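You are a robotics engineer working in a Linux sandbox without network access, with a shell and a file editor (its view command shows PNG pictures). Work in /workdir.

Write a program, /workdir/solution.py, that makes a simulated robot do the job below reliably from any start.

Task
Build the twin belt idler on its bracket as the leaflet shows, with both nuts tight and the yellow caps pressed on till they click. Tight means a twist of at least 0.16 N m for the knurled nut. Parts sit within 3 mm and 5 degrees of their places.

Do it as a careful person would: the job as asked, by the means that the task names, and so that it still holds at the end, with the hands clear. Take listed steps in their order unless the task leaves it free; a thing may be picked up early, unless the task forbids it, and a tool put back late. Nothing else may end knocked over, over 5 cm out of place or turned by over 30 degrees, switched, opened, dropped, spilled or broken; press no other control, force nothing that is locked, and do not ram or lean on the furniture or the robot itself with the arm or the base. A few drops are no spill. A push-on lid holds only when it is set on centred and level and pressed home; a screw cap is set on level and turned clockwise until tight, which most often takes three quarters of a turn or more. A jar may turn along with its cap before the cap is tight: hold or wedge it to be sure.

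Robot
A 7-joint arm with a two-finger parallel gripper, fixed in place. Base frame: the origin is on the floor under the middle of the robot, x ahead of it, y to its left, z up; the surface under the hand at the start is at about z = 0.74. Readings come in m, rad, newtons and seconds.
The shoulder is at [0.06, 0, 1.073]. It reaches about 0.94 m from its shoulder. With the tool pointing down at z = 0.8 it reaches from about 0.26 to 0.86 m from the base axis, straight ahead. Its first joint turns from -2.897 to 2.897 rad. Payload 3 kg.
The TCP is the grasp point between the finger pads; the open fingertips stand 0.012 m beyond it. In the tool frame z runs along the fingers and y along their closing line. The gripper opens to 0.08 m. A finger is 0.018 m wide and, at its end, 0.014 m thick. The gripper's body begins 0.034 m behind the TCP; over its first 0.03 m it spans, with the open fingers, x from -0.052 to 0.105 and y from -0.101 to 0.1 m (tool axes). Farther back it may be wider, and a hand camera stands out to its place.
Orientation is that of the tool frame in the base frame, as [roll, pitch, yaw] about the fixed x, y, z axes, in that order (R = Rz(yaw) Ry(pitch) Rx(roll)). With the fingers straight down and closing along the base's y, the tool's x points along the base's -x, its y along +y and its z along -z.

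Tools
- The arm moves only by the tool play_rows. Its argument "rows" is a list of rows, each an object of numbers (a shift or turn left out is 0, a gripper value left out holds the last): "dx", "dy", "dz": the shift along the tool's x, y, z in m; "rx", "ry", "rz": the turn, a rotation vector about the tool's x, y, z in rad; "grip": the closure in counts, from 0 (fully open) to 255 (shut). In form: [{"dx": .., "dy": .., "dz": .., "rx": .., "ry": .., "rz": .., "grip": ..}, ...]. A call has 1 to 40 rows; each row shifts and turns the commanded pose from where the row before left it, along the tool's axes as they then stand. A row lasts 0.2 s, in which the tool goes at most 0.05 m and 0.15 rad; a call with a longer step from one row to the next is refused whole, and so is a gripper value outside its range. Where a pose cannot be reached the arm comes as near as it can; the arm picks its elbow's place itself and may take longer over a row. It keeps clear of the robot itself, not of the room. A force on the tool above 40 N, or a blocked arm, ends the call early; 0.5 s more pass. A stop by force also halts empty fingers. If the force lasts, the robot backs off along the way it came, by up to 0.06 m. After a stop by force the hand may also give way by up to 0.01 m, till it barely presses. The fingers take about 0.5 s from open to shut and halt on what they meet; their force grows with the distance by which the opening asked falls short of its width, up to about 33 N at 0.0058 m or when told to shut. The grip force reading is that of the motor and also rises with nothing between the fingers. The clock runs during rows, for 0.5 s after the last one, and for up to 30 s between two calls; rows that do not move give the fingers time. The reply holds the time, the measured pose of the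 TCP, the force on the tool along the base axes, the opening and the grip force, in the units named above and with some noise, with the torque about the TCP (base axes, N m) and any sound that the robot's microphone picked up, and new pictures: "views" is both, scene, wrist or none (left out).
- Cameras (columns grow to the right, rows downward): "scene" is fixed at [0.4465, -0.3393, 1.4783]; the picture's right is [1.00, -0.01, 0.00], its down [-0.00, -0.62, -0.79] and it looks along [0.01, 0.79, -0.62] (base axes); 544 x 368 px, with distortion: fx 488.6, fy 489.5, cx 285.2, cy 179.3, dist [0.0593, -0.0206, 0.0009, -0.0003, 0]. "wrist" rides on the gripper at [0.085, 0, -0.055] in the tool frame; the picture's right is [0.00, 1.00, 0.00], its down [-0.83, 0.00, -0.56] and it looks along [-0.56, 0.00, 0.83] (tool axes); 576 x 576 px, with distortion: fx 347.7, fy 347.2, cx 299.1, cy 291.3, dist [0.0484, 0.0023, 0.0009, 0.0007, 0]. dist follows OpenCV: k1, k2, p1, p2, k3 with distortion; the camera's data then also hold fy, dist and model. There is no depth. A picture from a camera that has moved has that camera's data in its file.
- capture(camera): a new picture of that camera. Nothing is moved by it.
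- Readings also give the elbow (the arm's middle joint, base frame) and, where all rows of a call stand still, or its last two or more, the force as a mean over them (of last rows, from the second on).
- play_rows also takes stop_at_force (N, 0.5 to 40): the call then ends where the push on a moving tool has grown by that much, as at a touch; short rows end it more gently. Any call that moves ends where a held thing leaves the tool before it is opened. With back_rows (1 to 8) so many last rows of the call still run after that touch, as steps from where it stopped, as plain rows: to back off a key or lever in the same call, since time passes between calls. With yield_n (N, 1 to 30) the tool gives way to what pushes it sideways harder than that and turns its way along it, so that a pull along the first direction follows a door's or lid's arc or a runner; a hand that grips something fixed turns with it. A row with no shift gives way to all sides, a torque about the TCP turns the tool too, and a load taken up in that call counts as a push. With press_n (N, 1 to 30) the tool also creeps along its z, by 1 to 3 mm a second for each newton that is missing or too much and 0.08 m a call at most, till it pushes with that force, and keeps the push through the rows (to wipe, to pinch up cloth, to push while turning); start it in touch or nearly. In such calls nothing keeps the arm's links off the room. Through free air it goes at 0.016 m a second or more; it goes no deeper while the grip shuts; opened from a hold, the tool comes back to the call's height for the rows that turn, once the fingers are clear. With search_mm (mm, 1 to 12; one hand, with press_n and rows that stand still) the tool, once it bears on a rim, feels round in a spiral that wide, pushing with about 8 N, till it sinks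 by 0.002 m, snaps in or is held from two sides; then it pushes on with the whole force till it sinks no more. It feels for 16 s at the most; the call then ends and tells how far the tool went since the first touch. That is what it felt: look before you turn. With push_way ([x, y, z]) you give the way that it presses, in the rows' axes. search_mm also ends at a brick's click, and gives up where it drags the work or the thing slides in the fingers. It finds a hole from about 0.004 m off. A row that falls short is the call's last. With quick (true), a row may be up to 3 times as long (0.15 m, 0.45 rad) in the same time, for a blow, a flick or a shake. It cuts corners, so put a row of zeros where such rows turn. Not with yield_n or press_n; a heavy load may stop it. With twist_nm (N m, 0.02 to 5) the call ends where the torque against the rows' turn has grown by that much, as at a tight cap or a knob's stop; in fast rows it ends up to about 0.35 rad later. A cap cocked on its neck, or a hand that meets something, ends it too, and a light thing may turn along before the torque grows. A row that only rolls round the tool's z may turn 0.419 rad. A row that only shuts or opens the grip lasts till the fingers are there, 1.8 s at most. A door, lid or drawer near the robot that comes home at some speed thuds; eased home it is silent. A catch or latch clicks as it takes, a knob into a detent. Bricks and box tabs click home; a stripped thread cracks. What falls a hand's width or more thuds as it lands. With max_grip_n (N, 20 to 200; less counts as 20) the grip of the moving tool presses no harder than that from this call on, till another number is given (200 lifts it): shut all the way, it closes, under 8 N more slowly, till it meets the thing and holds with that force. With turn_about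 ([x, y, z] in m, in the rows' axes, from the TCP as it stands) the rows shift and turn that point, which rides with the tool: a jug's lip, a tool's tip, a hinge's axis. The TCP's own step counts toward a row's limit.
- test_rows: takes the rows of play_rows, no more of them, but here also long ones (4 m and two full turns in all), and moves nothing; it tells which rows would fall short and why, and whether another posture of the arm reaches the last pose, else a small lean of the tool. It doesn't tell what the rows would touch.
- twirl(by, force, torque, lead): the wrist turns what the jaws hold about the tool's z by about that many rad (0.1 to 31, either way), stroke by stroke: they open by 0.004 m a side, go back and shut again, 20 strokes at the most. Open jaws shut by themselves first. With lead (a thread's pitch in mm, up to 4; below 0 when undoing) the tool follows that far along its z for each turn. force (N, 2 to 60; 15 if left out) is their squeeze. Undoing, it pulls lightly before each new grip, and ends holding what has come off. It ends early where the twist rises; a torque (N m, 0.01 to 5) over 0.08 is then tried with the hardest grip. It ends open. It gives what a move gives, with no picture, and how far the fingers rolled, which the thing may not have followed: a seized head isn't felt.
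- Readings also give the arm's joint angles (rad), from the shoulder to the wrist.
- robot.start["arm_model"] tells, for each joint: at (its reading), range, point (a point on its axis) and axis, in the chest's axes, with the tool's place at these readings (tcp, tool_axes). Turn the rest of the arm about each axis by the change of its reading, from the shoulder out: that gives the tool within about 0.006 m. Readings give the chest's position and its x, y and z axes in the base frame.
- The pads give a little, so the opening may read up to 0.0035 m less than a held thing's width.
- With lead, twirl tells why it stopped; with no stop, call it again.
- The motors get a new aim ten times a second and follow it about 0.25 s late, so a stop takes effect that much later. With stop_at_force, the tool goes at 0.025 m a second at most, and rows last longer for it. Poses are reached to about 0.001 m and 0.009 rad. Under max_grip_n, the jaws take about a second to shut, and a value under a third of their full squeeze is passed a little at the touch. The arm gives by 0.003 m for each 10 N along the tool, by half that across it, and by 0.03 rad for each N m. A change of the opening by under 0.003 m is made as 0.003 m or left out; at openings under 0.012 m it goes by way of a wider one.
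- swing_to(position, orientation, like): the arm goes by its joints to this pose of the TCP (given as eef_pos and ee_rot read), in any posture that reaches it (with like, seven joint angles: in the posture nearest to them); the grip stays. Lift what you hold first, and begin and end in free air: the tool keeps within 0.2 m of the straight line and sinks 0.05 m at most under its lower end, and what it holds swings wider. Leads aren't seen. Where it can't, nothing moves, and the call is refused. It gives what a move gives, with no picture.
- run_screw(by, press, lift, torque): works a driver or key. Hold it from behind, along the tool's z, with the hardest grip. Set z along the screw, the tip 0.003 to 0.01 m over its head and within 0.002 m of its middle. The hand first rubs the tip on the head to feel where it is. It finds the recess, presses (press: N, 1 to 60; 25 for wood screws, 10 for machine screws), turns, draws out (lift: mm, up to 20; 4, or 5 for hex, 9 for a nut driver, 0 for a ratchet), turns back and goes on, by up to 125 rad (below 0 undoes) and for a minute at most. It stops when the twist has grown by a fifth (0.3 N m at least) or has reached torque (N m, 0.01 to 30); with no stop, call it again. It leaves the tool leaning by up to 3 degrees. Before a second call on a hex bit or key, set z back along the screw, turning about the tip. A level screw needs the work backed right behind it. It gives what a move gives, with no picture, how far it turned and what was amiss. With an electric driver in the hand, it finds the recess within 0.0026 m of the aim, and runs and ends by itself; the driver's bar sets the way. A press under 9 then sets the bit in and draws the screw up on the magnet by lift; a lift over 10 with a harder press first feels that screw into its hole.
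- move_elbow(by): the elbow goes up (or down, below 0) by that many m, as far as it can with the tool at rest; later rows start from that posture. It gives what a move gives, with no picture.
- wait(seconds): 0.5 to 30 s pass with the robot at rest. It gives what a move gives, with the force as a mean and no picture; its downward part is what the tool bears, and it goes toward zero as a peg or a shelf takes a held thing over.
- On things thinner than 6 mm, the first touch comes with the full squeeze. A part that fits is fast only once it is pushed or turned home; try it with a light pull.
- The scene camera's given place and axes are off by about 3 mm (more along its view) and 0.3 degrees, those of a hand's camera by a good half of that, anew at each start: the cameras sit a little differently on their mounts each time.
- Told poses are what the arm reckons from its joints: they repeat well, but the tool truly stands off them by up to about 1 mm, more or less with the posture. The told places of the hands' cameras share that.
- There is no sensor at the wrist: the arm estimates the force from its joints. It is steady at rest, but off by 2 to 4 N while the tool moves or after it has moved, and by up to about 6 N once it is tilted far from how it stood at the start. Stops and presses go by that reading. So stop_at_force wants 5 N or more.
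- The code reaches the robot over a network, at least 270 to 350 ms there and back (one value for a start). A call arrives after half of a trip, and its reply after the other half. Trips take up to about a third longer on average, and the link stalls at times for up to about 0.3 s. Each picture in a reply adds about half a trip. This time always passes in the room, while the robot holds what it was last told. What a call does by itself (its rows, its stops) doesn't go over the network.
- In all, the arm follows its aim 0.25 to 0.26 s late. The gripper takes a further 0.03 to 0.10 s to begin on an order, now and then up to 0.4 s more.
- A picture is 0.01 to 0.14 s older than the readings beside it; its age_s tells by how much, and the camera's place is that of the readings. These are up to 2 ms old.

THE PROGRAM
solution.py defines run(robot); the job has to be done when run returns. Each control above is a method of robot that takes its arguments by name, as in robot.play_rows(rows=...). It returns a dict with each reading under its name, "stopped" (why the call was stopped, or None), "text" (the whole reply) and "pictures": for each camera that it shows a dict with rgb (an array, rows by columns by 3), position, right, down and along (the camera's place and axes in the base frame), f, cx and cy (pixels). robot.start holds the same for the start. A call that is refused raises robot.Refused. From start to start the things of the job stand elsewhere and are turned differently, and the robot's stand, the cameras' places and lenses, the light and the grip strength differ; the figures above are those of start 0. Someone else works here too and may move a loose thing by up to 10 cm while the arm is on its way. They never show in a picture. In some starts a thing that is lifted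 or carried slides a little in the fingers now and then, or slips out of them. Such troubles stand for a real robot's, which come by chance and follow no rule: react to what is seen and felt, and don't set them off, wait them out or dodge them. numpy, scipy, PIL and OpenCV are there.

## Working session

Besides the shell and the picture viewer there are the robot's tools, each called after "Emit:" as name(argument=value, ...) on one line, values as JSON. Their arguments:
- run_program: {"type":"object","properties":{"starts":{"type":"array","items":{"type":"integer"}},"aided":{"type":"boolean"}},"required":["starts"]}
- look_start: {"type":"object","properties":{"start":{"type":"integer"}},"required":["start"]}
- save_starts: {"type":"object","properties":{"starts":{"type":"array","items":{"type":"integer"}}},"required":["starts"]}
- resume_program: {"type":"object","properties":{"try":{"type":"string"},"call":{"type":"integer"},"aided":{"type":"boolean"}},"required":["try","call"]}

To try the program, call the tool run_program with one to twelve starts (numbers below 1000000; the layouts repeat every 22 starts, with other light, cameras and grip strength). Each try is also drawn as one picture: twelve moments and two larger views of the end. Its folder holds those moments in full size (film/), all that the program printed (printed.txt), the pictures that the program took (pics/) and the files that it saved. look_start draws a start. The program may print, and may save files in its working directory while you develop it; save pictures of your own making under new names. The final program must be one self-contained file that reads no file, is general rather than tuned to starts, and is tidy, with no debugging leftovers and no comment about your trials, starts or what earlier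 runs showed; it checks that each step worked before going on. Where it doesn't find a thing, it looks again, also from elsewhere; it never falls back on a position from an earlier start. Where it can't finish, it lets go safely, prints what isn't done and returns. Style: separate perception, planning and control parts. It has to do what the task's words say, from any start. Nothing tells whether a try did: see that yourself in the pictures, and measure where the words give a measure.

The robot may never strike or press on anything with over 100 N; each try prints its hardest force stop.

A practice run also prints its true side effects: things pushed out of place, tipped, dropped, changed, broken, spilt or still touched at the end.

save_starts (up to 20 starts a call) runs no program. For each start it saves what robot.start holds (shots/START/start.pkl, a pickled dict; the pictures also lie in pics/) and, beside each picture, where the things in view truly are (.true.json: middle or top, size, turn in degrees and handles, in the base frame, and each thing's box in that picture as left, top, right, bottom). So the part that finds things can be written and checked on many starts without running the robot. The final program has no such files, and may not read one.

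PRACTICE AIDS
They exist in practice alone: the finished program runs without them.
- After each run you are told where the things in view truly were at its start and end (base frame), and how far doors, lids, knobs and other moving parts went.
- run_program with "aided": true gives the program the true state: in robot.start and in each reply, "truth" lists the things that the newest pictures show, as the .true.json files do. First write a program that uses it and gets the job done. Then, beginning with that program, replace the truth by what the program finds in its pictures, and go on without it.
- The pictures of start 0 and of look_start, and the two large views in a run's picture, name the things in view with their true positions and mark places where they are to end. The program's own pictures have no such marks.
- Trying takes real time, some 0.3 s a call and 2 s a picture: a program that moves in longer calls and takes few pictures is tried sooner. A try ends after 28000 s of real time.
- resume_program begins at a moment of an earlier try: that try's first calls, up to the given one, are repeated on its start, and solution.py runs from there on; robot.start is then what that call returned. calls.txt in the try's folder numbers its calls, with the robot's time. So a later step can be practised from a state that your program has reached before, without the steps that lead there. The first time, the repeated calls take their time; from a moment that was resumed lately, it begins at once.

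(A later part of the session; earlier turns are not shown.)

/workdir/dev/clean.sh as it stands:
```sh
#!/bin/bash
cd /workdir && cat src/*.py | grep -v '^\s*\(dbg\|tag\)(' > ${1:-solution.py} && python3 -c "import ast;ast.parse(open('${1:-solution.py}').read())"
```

```bash
cd /workdir && d=runs/048_start523; grep -n "" $d/log.txt | sed -n 25,110p | cut -c1-240; cat dev/v8.py; ls $d/pics | head -40
```

```text
25:lower 0.3 []
26:INSERT left rubber mount 0 wind 5.68 release -8.0 reached -7.7 [-0.7387 -0.5838  0.3029]
27:  #17 t58/65 2  [0.4196, 0.6239, 0.7794] F [0.4, 0.0, 2.5] T 0.12 q7 -1.662 w 0.0424 0.1 
28:  #18 t61/67 7 {'views': 'wrist'} [0.4199, 0.6243, 0.8712] F [0.4, -1.0, 0.3] T -0.01 q7 -1.782 w 0.0424 0.1 
29:SEAT left rubber mount [-0.471  -0.2178 -0.5435] 0.50
30:  #19 t68/72 30 {'views': 'wrist'} [0.428, 0.5564, 0.8757] F [0.4, 0.0, 0.1] T 0.01 q7 -0.185 w 0.08 0.0 
31:refit [ 0.1621  0.136  -0.1857] 0.0001 0.81
32:  #20 t70/75 4 {'views': 'wrist'} [0.3587, 0.5954, 0.8752] F [-0.1, 0.3, -0.3] T -0.09 q7 -0.052 w 0.08 0.0 
33:refit [ 0.2048 -0.0344  0.0199] 0.0014 0.80
34:OVER left rubber mount [-1.0814 -0.0254  3.9591] 0.75
35:  #21 t77/79 31  [0.4202, 0.6245, 0.8014] F [-2.0, -1.0, -0.3] T -0.03 q7 -1.681 w 0.016 0.0 
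36:  #22 t79/82 6 {'stop_at_force': 8} [0.4196, 0.6244, 0.7862] F [-2.5, -2.0, 6.4] T -0.06 q7 -1.656 w 0.0162 0.7 
37:lower 0.8 []
38:  #23 t81/85 5  [0.4194, 0.6244, 0.8709] F [0.0, -0.7, -0.3] T -0.06 q7 -1.782 w 0.016 0.0 
39:  #24 t88/90 29 {'views': 'wrist'} [0.4284, 0.556, 0.8754] F [0.5, 0.0, -1.4] T -0.12 q7 -0.178 w 0.08 0.1 
40:refit [-0.0371 -0.0948 -0.1655] -0.0000 0.88
41:  #25 t90/92 4 {'views': 'wrist'} [0.3587, 0.5959, 0.8751] F [-0.6, 1.5, -1.6] T -0.01 q7 -0.047 w 0.08 0.0 
42:refit [ 0.1077 -0.3973 -0.1105] 0.0015 0.78
43:OVER left rubber mount [-0.2521  0.2313 -0.3523] 0.85
44:TAKE right rubber mount [0.3018 0.7957 0.7482]
45:  #26 t99/99 40 {'views': 'wrist'} [0.301, 0.7937, 0.8247] F [0.2, -1.4, -0.8] T -0.45 q7 -2.805 w 0.0419 0.0 
46:hover [-1.1202  0.8713  0.0343] 0.85
47:  #27 t101/102 5  [0.3007, 0.7944, 0.8035] F [-0.2, -1.7, 0.5] T -0.38 q7 -2.794 w 0.0419 0.1 
48:  #28 t104/103 9 {'stop_at_force': 8} [0.3004, 0.795, 0.7742] F [-0.3, -1.8, -0.2] T -0.09 q7 -2.787 w 0.0419 0.1 
49:lower 0.9 []
50:  #29 t106/105 2 {'views': 'wrist'} [0.3004, 0.7949, 0.7733] F [0.1, -0.7, 0.4] T -0.09 q7 -2.787 w 0.028 0.2 
51:  #30 t107/107 3 {'views': 'wrist'} [0.3004, 0.7949, 0.7733] F [-0.1, -0.8, 0.1] T -0.09 q7 -2.787 w 0.028 0.0 
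52:  #31 t109/107 2  [0.3004, 0.7949, 0.7733] F [0.3, -0.9, 0.2] T -0.07 q7 -2.787 w 0.0419 0.0 
53:  #32 t110/109 2 {'views': 'wrist'} [0.3004, 0.7949, 0.7733] F [0.0, -0.8, 0.1] T -0.09 q7 -2.787 w 0.028 0.1 
54:  #33 t112/111 3 {'views': 'wrist'} [0.3004, 0.7949, 0.7733] F [0.1, -0.7, 0.0] T -0.09 q7 -2.787 w 0.028 0.0 
55:  #34 t114/112 2  [0.3004, 0.7949, 0.7733] F [0.0, -0.7, 0.3] T -0.1 q7 -2.787 w 0.0419 0.0 
56:  #35 t115/114 2 {'views': 'wrist'} [0.3004, 0.7949, 0.7733] F [0.3, -0.9, 0.2] T -0.06 q7 -2.787 w 0.027 0.0 
57:  #36 t117/116 3 {'views': 'wrist'} [0.3004, 0.7949, 0.7733] F [0.2, -0.7, -0.1] T -0.07 q7 -2.787 w 0.027 0.0 
58:  #37 t119/117 2  [0.3004, 0.7949, 0.7733] F [0.2, -0.8, 0.1] T -0.08 q7 -2.787 w 0.0419 0.2 
59:  #38 t120/119 2 {'views': 'wrist'} [0.3004, 0.7949, 0.7733] F [0.2, -0.7, 0.3] T -0.08 q7 -2.787 w 0.028 0.1 
60:  #39 t122/120 3 {'views': 'wrist'} [0.3004, 0.7949, 0.7733] F [0.0, -0.8, 0.2] T -0.09 q7 -2.787 w 0.028 0.0 
61:  #40 t124/121 2  [0.3004, 0.7949, 0.7733] F [0.1, -0.7, 0.3] T -0.09 q7 -2.787 w 0.0419 0.1 
62:  #41 t125/123 2 {'views': 'wrist'} [0.3004, 0.7949, 0.7733] F [0.1, -0.7, 0.0] T -0.08 q7 -2.787 w 0.027 0.0 
63:  #42 t127/125 3 {'views': 'wrist'} [0.3004, 0.7949, 0.7733] F [0.1, -0.8, 0.3] T -0.08 q7 -2.787 w 0.027 0.1 
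64:TROUBLE the fingers missed the rubber mount
65:  #43 t128/126 3 {'views': 'wrist'} [0.3004, 0.7949, 0.7733] F [0.1, -0.7, -0.1] T -0.09 q7 -2.787 w 0.027 0.0 
66:  #44 t130/128 2  [0.3004, 0.7949, 0.7733] F [0.4, -0.6, 0.1] T -0.07 q7 -2.787 w 0.0419 0.0 
67:  #45 t132/129 5  [0.2995, 0.7951, 0.8721] F [0.3, -1.2, -1.0] T -0.15 q7 -2.82 w 0.0419 0.0 
68:  #46 t140/134 36 {'views': 'wrist'} [0.3312, 0.6918, 0.942] F [0.2, -0.4, -0.1] T -0.11 q7 -0.131 w 0.08 0.1 
69:  #47 t142/136 4 {'views': 'wrist'} [0.2793, 0.7255, 0.901] F [0.9, -0.4, -0.2] T -0.06 q7 -0.045 w 0.08 0.1 
70:  #48 t144/138 4 {'views': 'wrist'} [0.2167, 0.7265, 0.9407] F [-1.5, -0.2, -0.8] T -0.13 q7 0.03 w 0.08 0.0 
71:ROUND rubber mount [0.3004 0.7949 0.7404] (array([0.2051, 0.8104, 0.7586]), 'tilt 0.00 score 0.81')
72:  #49 t176/276 3 {'views': 'wrist'} [0.2489, 0.7112, 0.9407] F [-0.7, 0.5, -0.9] T 0.0 q7 -0.129 w 0.08 0.1 
73:  #50 t178/278 4 {'views': 'wrist'} [0.1921, 0.7397, 0.9007] F [-0.2, -0.9, -0.8] T -0.04 q7 -0.038 w 0.08 0.1 
74:  #51 t180/280 4 {'views': 'wrist'} [0.13, 0.7324, 0.9403] F [-0.2, -0.9, 0.3] T -0.15 q7 0.051 w 0.08 0.1 
75:ROUND rubber mount [0.2051 0.8104 0.7404] (array([0.2052, 0.8105, 0.7586]), 'tilt 0.00 score 0.81')
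76:TAKE right rubber mount [0.2052 0.8105 0.7484]
77:  #52 t218/466 38 {'views': 'wrist'} [0.2049, 0.8087, 0.8219] F [1.1, -0.3, -0.6] T -0.11 q7 -2.742 w 0.0419 0.2 
78:hover [-0.6013  0.408   0.0139] 0.89
79:  #53 t220/467 4  [0.2045, 0.8085, 0.8035] F [0.1, -0.5, 1.2] T 0.03 q7 -2.731 w 0.0419 0.1 
80:  #54 t223/470 9 {'stop_at_force': 8} [0.2041, 0.8089, 0.7733] F [0.8, -0.7, 0.8] T -0.04 q7 -2.752 w 0.0419 0.0 
81:lower -0.1 []
82:  #55 t224/472 2 {'views': 'wrist'} [0.2043, 0.8089, 0.7735] F [0.3, -0.6, 0.6] T -0.09 q7 -2.752 w 0.0275 4.2 ['stopped in row 2: the held thing left the tool; the commanded pose is now the measured one']
83:hold rubber mount d [-0.5339 -0.6155  0.0029] score 0.69 px 2.5
84:  #56 t230/481 20 {'views': 'wrist'} [0.5533, 0.4898, 0.7978] F [-0.3, -1.2, 1.0] T 0.0 q7 -3.06 w 0.0275 4.4 
85:hold rubber mount d [-1.1609  0.0864  1.3206] score 0.80 px 1.1
86:refit [-0.2015  1.1848  0.0142] -0.0004 0.93
87:  #57 t232/483 4  [0.5528, 0.4904, 0.7916] F [0.2, -0.9, 0.3] T -0.07 q7 -3.056 w 0.0275 4.4 
88:  #58 t233/487 5 {'stop_at_force': 8} [0.5534, 0.4909, 0.779] F [0.3, -2.1, -0.9] T -0.06 q7 -3.054 w 0.0275 5.1 
89:lower -0.3 []
90:INSERT right rubber mount 0 wind 6.58 release -8.0 reached -8.3 [ 0.0557  0.1579 -0.2996]
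91:  #59 t235/489 2  [0.5535, 0.4909, 0.7791] F [0.5, -1.4, -0.7] T -0.07 q7 -3.054 w 0.0414 0.2 
92:  #60 t237/492 7 {'views': 'wrist'} [0.553, 0.4901, 0.8716] F [0.4, -0.9, 0.4] T -0.09 q7 -3.126 w 0.0414 0.2 
93:SEAT right rubber mount [0.0006 0.0141 0.1776] 0.94
94:TAKE left liner [0.8197 0.3269 0.7484]
95:  #61 t241/495 12 {'views': 'wrist'} [0.8171, 0.3257, 0.8287] F [1.0, 0.9, 0.5] T -0.02 q7 -2.868 w 0.0334 0.1 
96:hover [-0.0821  1.2409  0.018 ] 0.83
97:  #62 t243/497 5  [0.8169, 0.3272, 0.8088] F [-0.2, 0.6, 0.5] T 0.16 q7 -2.857 w 0.0334 0.0 
98:  #63 t246/498 9 {'stop_at_force': 8} [0.8178, 0.3263, 0.7788] F [-0.6, -0.2, 1.0] T 0.07 q7 -2.852 w 0.0334 0.0 
99:lower 0.4 []
100:  #64 t247/501 2 {'views': 'wrist'} [0.8178, 0.3264, 0.7791] F [0.1, 0.0, 0.7] T 0.08 q7 -2.852 w 0.021 39.2 
101:hold liner d [-0.0245 -0.3912  0.0299] score 0.81 px 1.4
102:  #65 t252/510 20 {'views': 'wrist'} [0.4204, 0.6244, 0.8136] F [1.3, -1.9, 0.6] T 0.01 q7 -1.927 w 0.021 38.6 
103:hold liner d [-1.1529  0.1392  0.1097] score 0.91 px 1.7
104:refit [-0.5282  0.2789  0.2259] -0.0023 0.92
105:  #66 t254/513 4  [0.42, 0.6245, 0.8065] F [-0.1, 0.5, 0.3] T -0.22 q7 -1.911 w 0.021 39.3 
106:  #67 t256/515 6 {'stop_at_force': 8} [0.4198, 0.6241, 0.7993] F [-0.3, 0.1, 1.1] T -0.24 q7 -1.901 w 0.021 39.5 ['stopped in row 3: the force on the tool changed by as much as was asked; the commanded pose now lies on the ro']
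107:lower 10.3 []
108:INSERT left liner 0 wind 5.78 release -4.0 reached 6.3 [ 0.3401  0.3122 10.3079]
109:  #68 t258/519 4 {'views': 'wrist'} [0.4191, 0.6243, 0.8146] F [0.2, 0.5, -1.3] T -0.27 q7 -1.918 w 0.021 39.1 
110:hold liner d [-0.1176  0.2737 -0.412 ] score 0.90 px 0.9
import sys; sys.path.insert(0,'dev')
from lib import *
L,m,b=setup(sys.argv[1]); ims=[]
for i in map(int,sys.argv[2:]):
    r=L[i]; v=mkview(r,m); t=r.get('tags',{}); im=r['pictures']['wrist']['rgb'][...,::-1].copy()
    if 'foot' in t:
        p=Part(BYNAME[t['name']],t['foot'],axes=t['axes'])
        for q in v.project(placed_outline(p,v.eye)[0])[::2].round().astype(int):
            if v.contains(q): im[q[1],q[0]]=(0,255,0)
    im=cv2.resize(im[::-1,::-1],None,fx=.75,fy=.75,interpolation=cv2.INTER_AREA); cv2.putText(im,'#%d'%i,(3,14),0,.5,(255,0,255),1); ims.append(im)
montage(ims,3)
000_scene.json
000_scene.png
000_wrist.json
000_wrist.png
001_wrist.json
001_wrist.png
002_wrist.json
002_wrist.png
004_wrist.json
004_wrist.png
005_wrist.json
005_wrist.png
007_wrist.json
007_wrist.png
008_wrist.json
008_wrist.png
010_wrist.json
010_wrist.png
011_wrist.json
011_wrist.png
013_wrist.json
013_wrist.png
014_wrist.json
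014_wrist.png
018_wrist.json
018_wrist.png
020_wrist.json
020_wrist.png
025_wrist.json
025_wrist.png
027_wrist.json
027_wrist.png
029_wrist.json
029_wrist.png
034_wrist.json
034_wrist.png
036_wrist.json
036_wrist.png
037_wrist.json
037_wrist.png
```

```bash
cd /workdir && dev/clean.sh && awk 'length>120' solution.py; grep -n "dbg\|tag(\|pickle\|open(" solution.py; wc solution.py; python3 -m pyflakes solution.py 2>&1 | head; cp solution.py final_049.py; sed -n 1,290p solution.py
```

```text
 1766 10315 84350 solution.py
python3.13: No module named pyflakes
"""Build the twin belt idler on its bracket, in the order of the leaflet.

The file has five parts: the model (what the things and the hand measure),
perception, planning, control, and the job that ties them together.
Lengths are in metres and angles in radians.
"""
from contextlib import suppress
from dataclasses import dataclass, field, replace
from functools import cached_property
from itertools import product

import cv2
import numpy as np
from scipy.optimize import least_squares
from scipy.spatial.transform import Rotation

# =============================================================================
# Model
# =============================================================================

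MM = 0.001
UP = np.array([0.0, 0.0, 1.0])
ROUGH_TABLE_Z = 0.74
CARD_HEIGHT = 8 * MM

# The bracket's frame: origin in the middle of the plate's top, x away from the
# label, y to the left of someone who reads it.
PLATE_HEIGHT = 22 * MM
PLATE_HALF = np.array([32, 114.1]) * MM
FIXTURE_HEIGHT = 6 * MM
FIXTURE_HALF = np.array([52, 134]) * MM
SLABS = (PLATE_HALF, 0.0), (FIXTURE_HALF, FIXTURE_HEIGHT - PLATE_HEIGHT)    # with the heights of their tops
HOLE_Y, HOLE_RADIUS = 94 * MM, 10.2 * MM
STUD_Y, STUD_RADIUS, STUD_TOP = 42 * MM, 6 * MM, 76 * MM
LEFT, RIGHT = 1, -1


def unit(v):
    return v / np.linalg.norm(v, axis=-1, keepdims=True)


def turn(vector):
    """The rotation matrix of a rotation vector."""
    return Rotation.from_rotvec(vector).as_matrix()


def wrap(angle):
    return (angle + np.pi) % (2 * np.pi) - np.pi


def level(angle):
    """The level unit vector that has this bearing."""
    return np.array([np.cos(angle), np.sin(angle), 0.0])


def lattice(*ticks):
    """All the points that have these coordinates."""
    return np.stack(np.meshgrid(*ticks, indexing="ij"), -1).reshape(-1, len(ticks))


@dataclass(frozen=True)
class Bracket:
    origin: np.ndarray
    yaw: float

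    def point(self, x, y, z=0.0):
        return self.origin + turn(self.yaw * UP) @ [x, y, z]

    @property
    def table_z(self):
        return self.origin[2] - PLATE_HEIGHT

    @cached_property
    def surface(self):
        """Points all over the tops of the plate and of the fixture under it."""
        tops = [lattice(*(np.linspace(-half, half, round(half / (3 * MM))) for half in halves), [z])
                for halves, z in SLABS]
        return self.origin + np.vstack(tops) @ turn(self.yaw * UP).T


@dataclass(frozen=True, eq=False)
class Kind:
    """A kind of round part, standing the right way up."""
    name: str
    colour: str
    drums: np.ndarray   # (radius, bottom, top) of each cylinder it is made of, from the foot up
    rims: np.ndarray    # (radius, height) of each circle that shows on its top, the outermost first
    bore: float         # radius of the hole in its top
    hold: float         # height of the fingers' lowest edge above its foot

    @property
    def height(self):
        return self.drums[-1, 2]

    @property
    def radius(self):
        return self.drums[:, 0].max()

    @property
    def width(self):
        """Its width where it is gripped."""
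        return 2 * self.drums[-1, 0]

    @cached_property
    def surface(self):
        return np.vstack([drum_surface(*drum) for drum in self.drums])


def drum_surface(radius, bottom, top):
    """Points all over a cylinder's side and top."""
    rings = [(radius, z) for z in np.linspace(bottom, top, 2 + int((top - bottom) / (6 * MM)))]
    rings += [(inner, top) for inner in np.arange(radius - 5 * MM, 0, -5 * MM)]
    return np.array([r * level(angle) + z * UP for r, z in rings for angle in np.arange(16) * np.pi / 8])


def kind_in_mm(name, colour, drums, rims, bore, hold):
    return Kind(name, colour, np.array(drums) * MM, np.array(rims) * MM, bore * MM, hold * MM)


MOUNT = kind_in_mm("rubber mount", "black", [(9.3, 0, 12), (15, 12, 21)], [(14.9, 20.7), (7.1, 21)], 6.2, 10)
LINER = kind_in_mm("liner", "yellow", [(5.5, 0, 18), (11, 18, 26)], [(10.8, 25.7), (3.9, 24.9)], 3.9, 15)
SPACER = kind_in_mm("spacer", "yellow", [(12, 0, 10)], [(12, 9.6), (6.3, 9.5)], 6.3, 2.5)
BEARING = kind_in_mm("bearing", "red", [(16, 0, 10)], [(16, 9.5), (13.7, 9.6), (8.9, 9.7), (6.3, 9.5)], 6.3, 2.5)
TUBE = kind_in_mm("tube", "steel", [(9, 0, 14)], [(9, 13.6), (6.3, 13.5)], 6.3, 4)
PLAIN_PULLEY = kind_in_mm("plain pulley", "steel", [(28, 0, 32)], [(28, 31.6), (16.2, 31)], 16.2, 21)
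RIBBED_PULLEY = kind_in_mm("ribbed pulley", "black", [(28, 0, 3), (26, 3, 29), (28, 29, 32)],
                           [(28, 31.6), (16.2, 31)], 16.2, 21)
SHIELD = kind_in_mm("shield", "steel", [(23, 0, 2), (12, 2.7, 10)], [(12, 9.6), (6.3, 9.5)], 6.3, 4.5)
NUT = kind_in_mm("nut", "black", [(15, 1.2, 12)], [(14.9, 11.3), (5.3, 11.4)], 5.3, 3)
CAP = kind_in_mm("cap", "yellow", [(9, 0, 15)], [(9, 12.7), (6.9, 15)], 0, 5)
KINDS = (MOUNT, LINER, SPACER, BEARING, TUBE, PLAIN_PULLEY, RIBBED_PULLEY, SHIELD, NUT, CAP)
REVERSIBLE = (SPACER, BEARING, TUBE, PLAIN_PULLEY, RIBBED_PULLEY, NUT)     # the same either way up


@dataclass(frozen=True, eq=False)
class Part:
    kind: Kind
    foot: np.ndarray    # the middle of its underside
    score: float = 1.0  # how well pictures bear it out
    looks: int = 0      # how many pictures show it
    axes: np.ndarray = field(default_factory=lambda: np.eye(3))
    among: tuple = ()   # drums on the same axis that hide some of it
    squash: float = 0.0  # the share by which a grip narrows it along its y

    @classmethod
    def around(cls, kind, middle, axis):
        """The part that has its middle there and its top towards axis."""
        axes = turn(np.arccos(np.clip(axis[2], -1, 1)) * level(np.arctan2(axis[1], axis[0]) + np.pi / 2))
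        return cls(kind, middle - kind.height / 2 * axis, axes=axes)

    def placed(self, points):
        return self.foot + points @ self.axes.T

    @property
    def middle(self):
        return self.placed(self.kind.height / 2 * UP)

    @property
    def axis(self):
        return self.axes[:, 2]

    @property
    def tilt(self):
        return np.arccos(np.clip(self.axis[2], -1, 1))

    @property
    def surface(self):
        return self.placed(self.kind.surface)

    @property
    def lowest(self):
        return self.surface[:, 2].min()


@dataclass(frozen=True)
class Step:
    """A part and its seat on the bracket."""
    kind: Kind
    y: float
    seat: float         # height of its foot above the plate once it is fitted
    entry: float        # height at which its foot meets the stud or the hole

    @property
    def in_hole(self):
        return abs(self.y) == HOLE_Y

    def __str__(self):
        return f"{'left' if self.y > 0 else 'right'} {self.kind.name}"


# The leaflet's steps.
STEPS = [Step(kind, side * y, seat * MM, entry * MM) for left, right, y, seat, entry in [
    (MOUNT, MOUNT, HOLE_Y, -12, 0), (LINER, LINER, HOLE_Y, -9, 9),
    (SPACER, SPACER, STUD_Y, 0, 76), (BEARING, BEARING, STUD_Y, 10, 76), (TUBE, TUBE, STUD_Y, 20, 76),
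    (PLAIN_PULLEY, RIBBED_PULLEY, STUD_Y, 11, 76), (BEARING, BEARING, STUD_Y, 34, 76),
    (SHIELD, SHIELD, STUD_Y, 44, 76), (NUT, NUT, STUD_Y, 54.5, 76), (CAP, CAP, STUD_Y, 67, 76),
] for kind, side in ((left, LEFT), (right, RIGHT))]
UNFASTENED = {NUT: 65.1 * MM, CAP: 70.5 * MM}   # heights of their feet when they are just set on
THREAD_ANGLE = 12 * np.pi                       # from there to the nut's seat
THREAD_LEAD = 1.5 * MM / (2 * np.pi)
TIGHT = 0.16                                    # N m


def number_of(kind, things):
    """How many of these parts or steps are of the kind."""
    return sum(thing.kind is kind for thing in things)


LEAFLET_WIDTH, LEAFLET_HEIGHT, LEAFLET_SLOPE = 0.43, 0.28, 0.33


@dataclass(frozen=True)
class Leaflet:
    foot: np.ndarray    # the middle of its lower edge
    yaw: float          # the bearing it leans back to

    @cached_property
    def surface(self):
        half = LEAFLET_WIDTH / 2 + 10 * MM
        paper = lattice([0.0], np.arange(-half, half, 8 * MM), np.arange(0, LEAFLET_HEIGHT, 8 * MM))
        paper[:, 0] += LEAFLET_SLOPE * paper[:, 2]
        return self.foot + paper @ turn(self.yaw * UP).T


SHOULDER = np.array([0.06, 0.0, 1.073])
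FULL_OPENING, FINGER_TIP, FINGER_HALF_WIDTH = 80 * MM, 12 * MM, 9 * MM


def bearing(point):
    """The bearing of a point from the shoulder."""
    return np.arctan2(point[1] - SHOULDER[1], point[0] - SHOULDER[0])


def distance(point):
    """The level distance of a point from the shoulder."""
    return np.linalg.norm((point - SHOULDER)[:2])


def finger_boxes(opening):
    """Both fingers as (low corner, high corner) boxes in the tool's frame."""
    one = np.array([[(-9, 0, -6), (9, 15, 12)], [(-10, 6, -15), (10, 22, -6)], [(-10, 10, -34), (10, 28, -15)]]) * MM
    one = one + [0, opening / 2, 0]
    return np.vstack([one, np.sort(one * [1, -1, 1], axis=1)])


# The gripper's body in two tiers, its plug, the camera, the camera's stalk and the wrist.
BODY_BOXES = np.array([[(-23, -101, -60), (23, 101, -34)], [(-32, -104, -100), (32, 104, -60)],
                       [(-53, -16, -81), (-29, 16, -44)], [(73, -13, -84), (110, 13, -49)],
                       [(30, -8, -100), (80, 8, -66)], [(-50, -50, -300), (50, 50, -100)]]) * MM


@dataclass(frozen=True)
class Pose:
    """A pose of the hand with its closing line level.

    heading is the bearing of the camera's side of the hand, counted on past a
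    full turn as the wrist winds up; a positive lean lifts that side.
    """
    tcp: np.ndarray
    heading: float
    lean: float = 0.0

    @property
    def axes(self):
        return turn(self.heading * UP) @ turn([0, -self.lean, 0]) @ np.diag([1.0, -1.0, -1.0])

    @property
    def wind(self):
        """The heading, counted from the arm's bearing."""
        return self.heading - bearing(self.tcp)

    def resembles(self, other):
        return np.linalg.norm(self.tcp - other.tcp) < 10 * MM and abs(self.axes - other.axes).max() < 0.25

    def shifted(self, by):
        return replace(self, tcp=self.tcp + by)

    def at_height(self, z):
        return replace(self, tcp=np.r_[self.tcp[:2], z])


# =============================================================================
# Perception
# =============================================================================

WHITE = 200.0


class View:
    """A picture and its camera. mount corrects the camera's told place and axes."""
```

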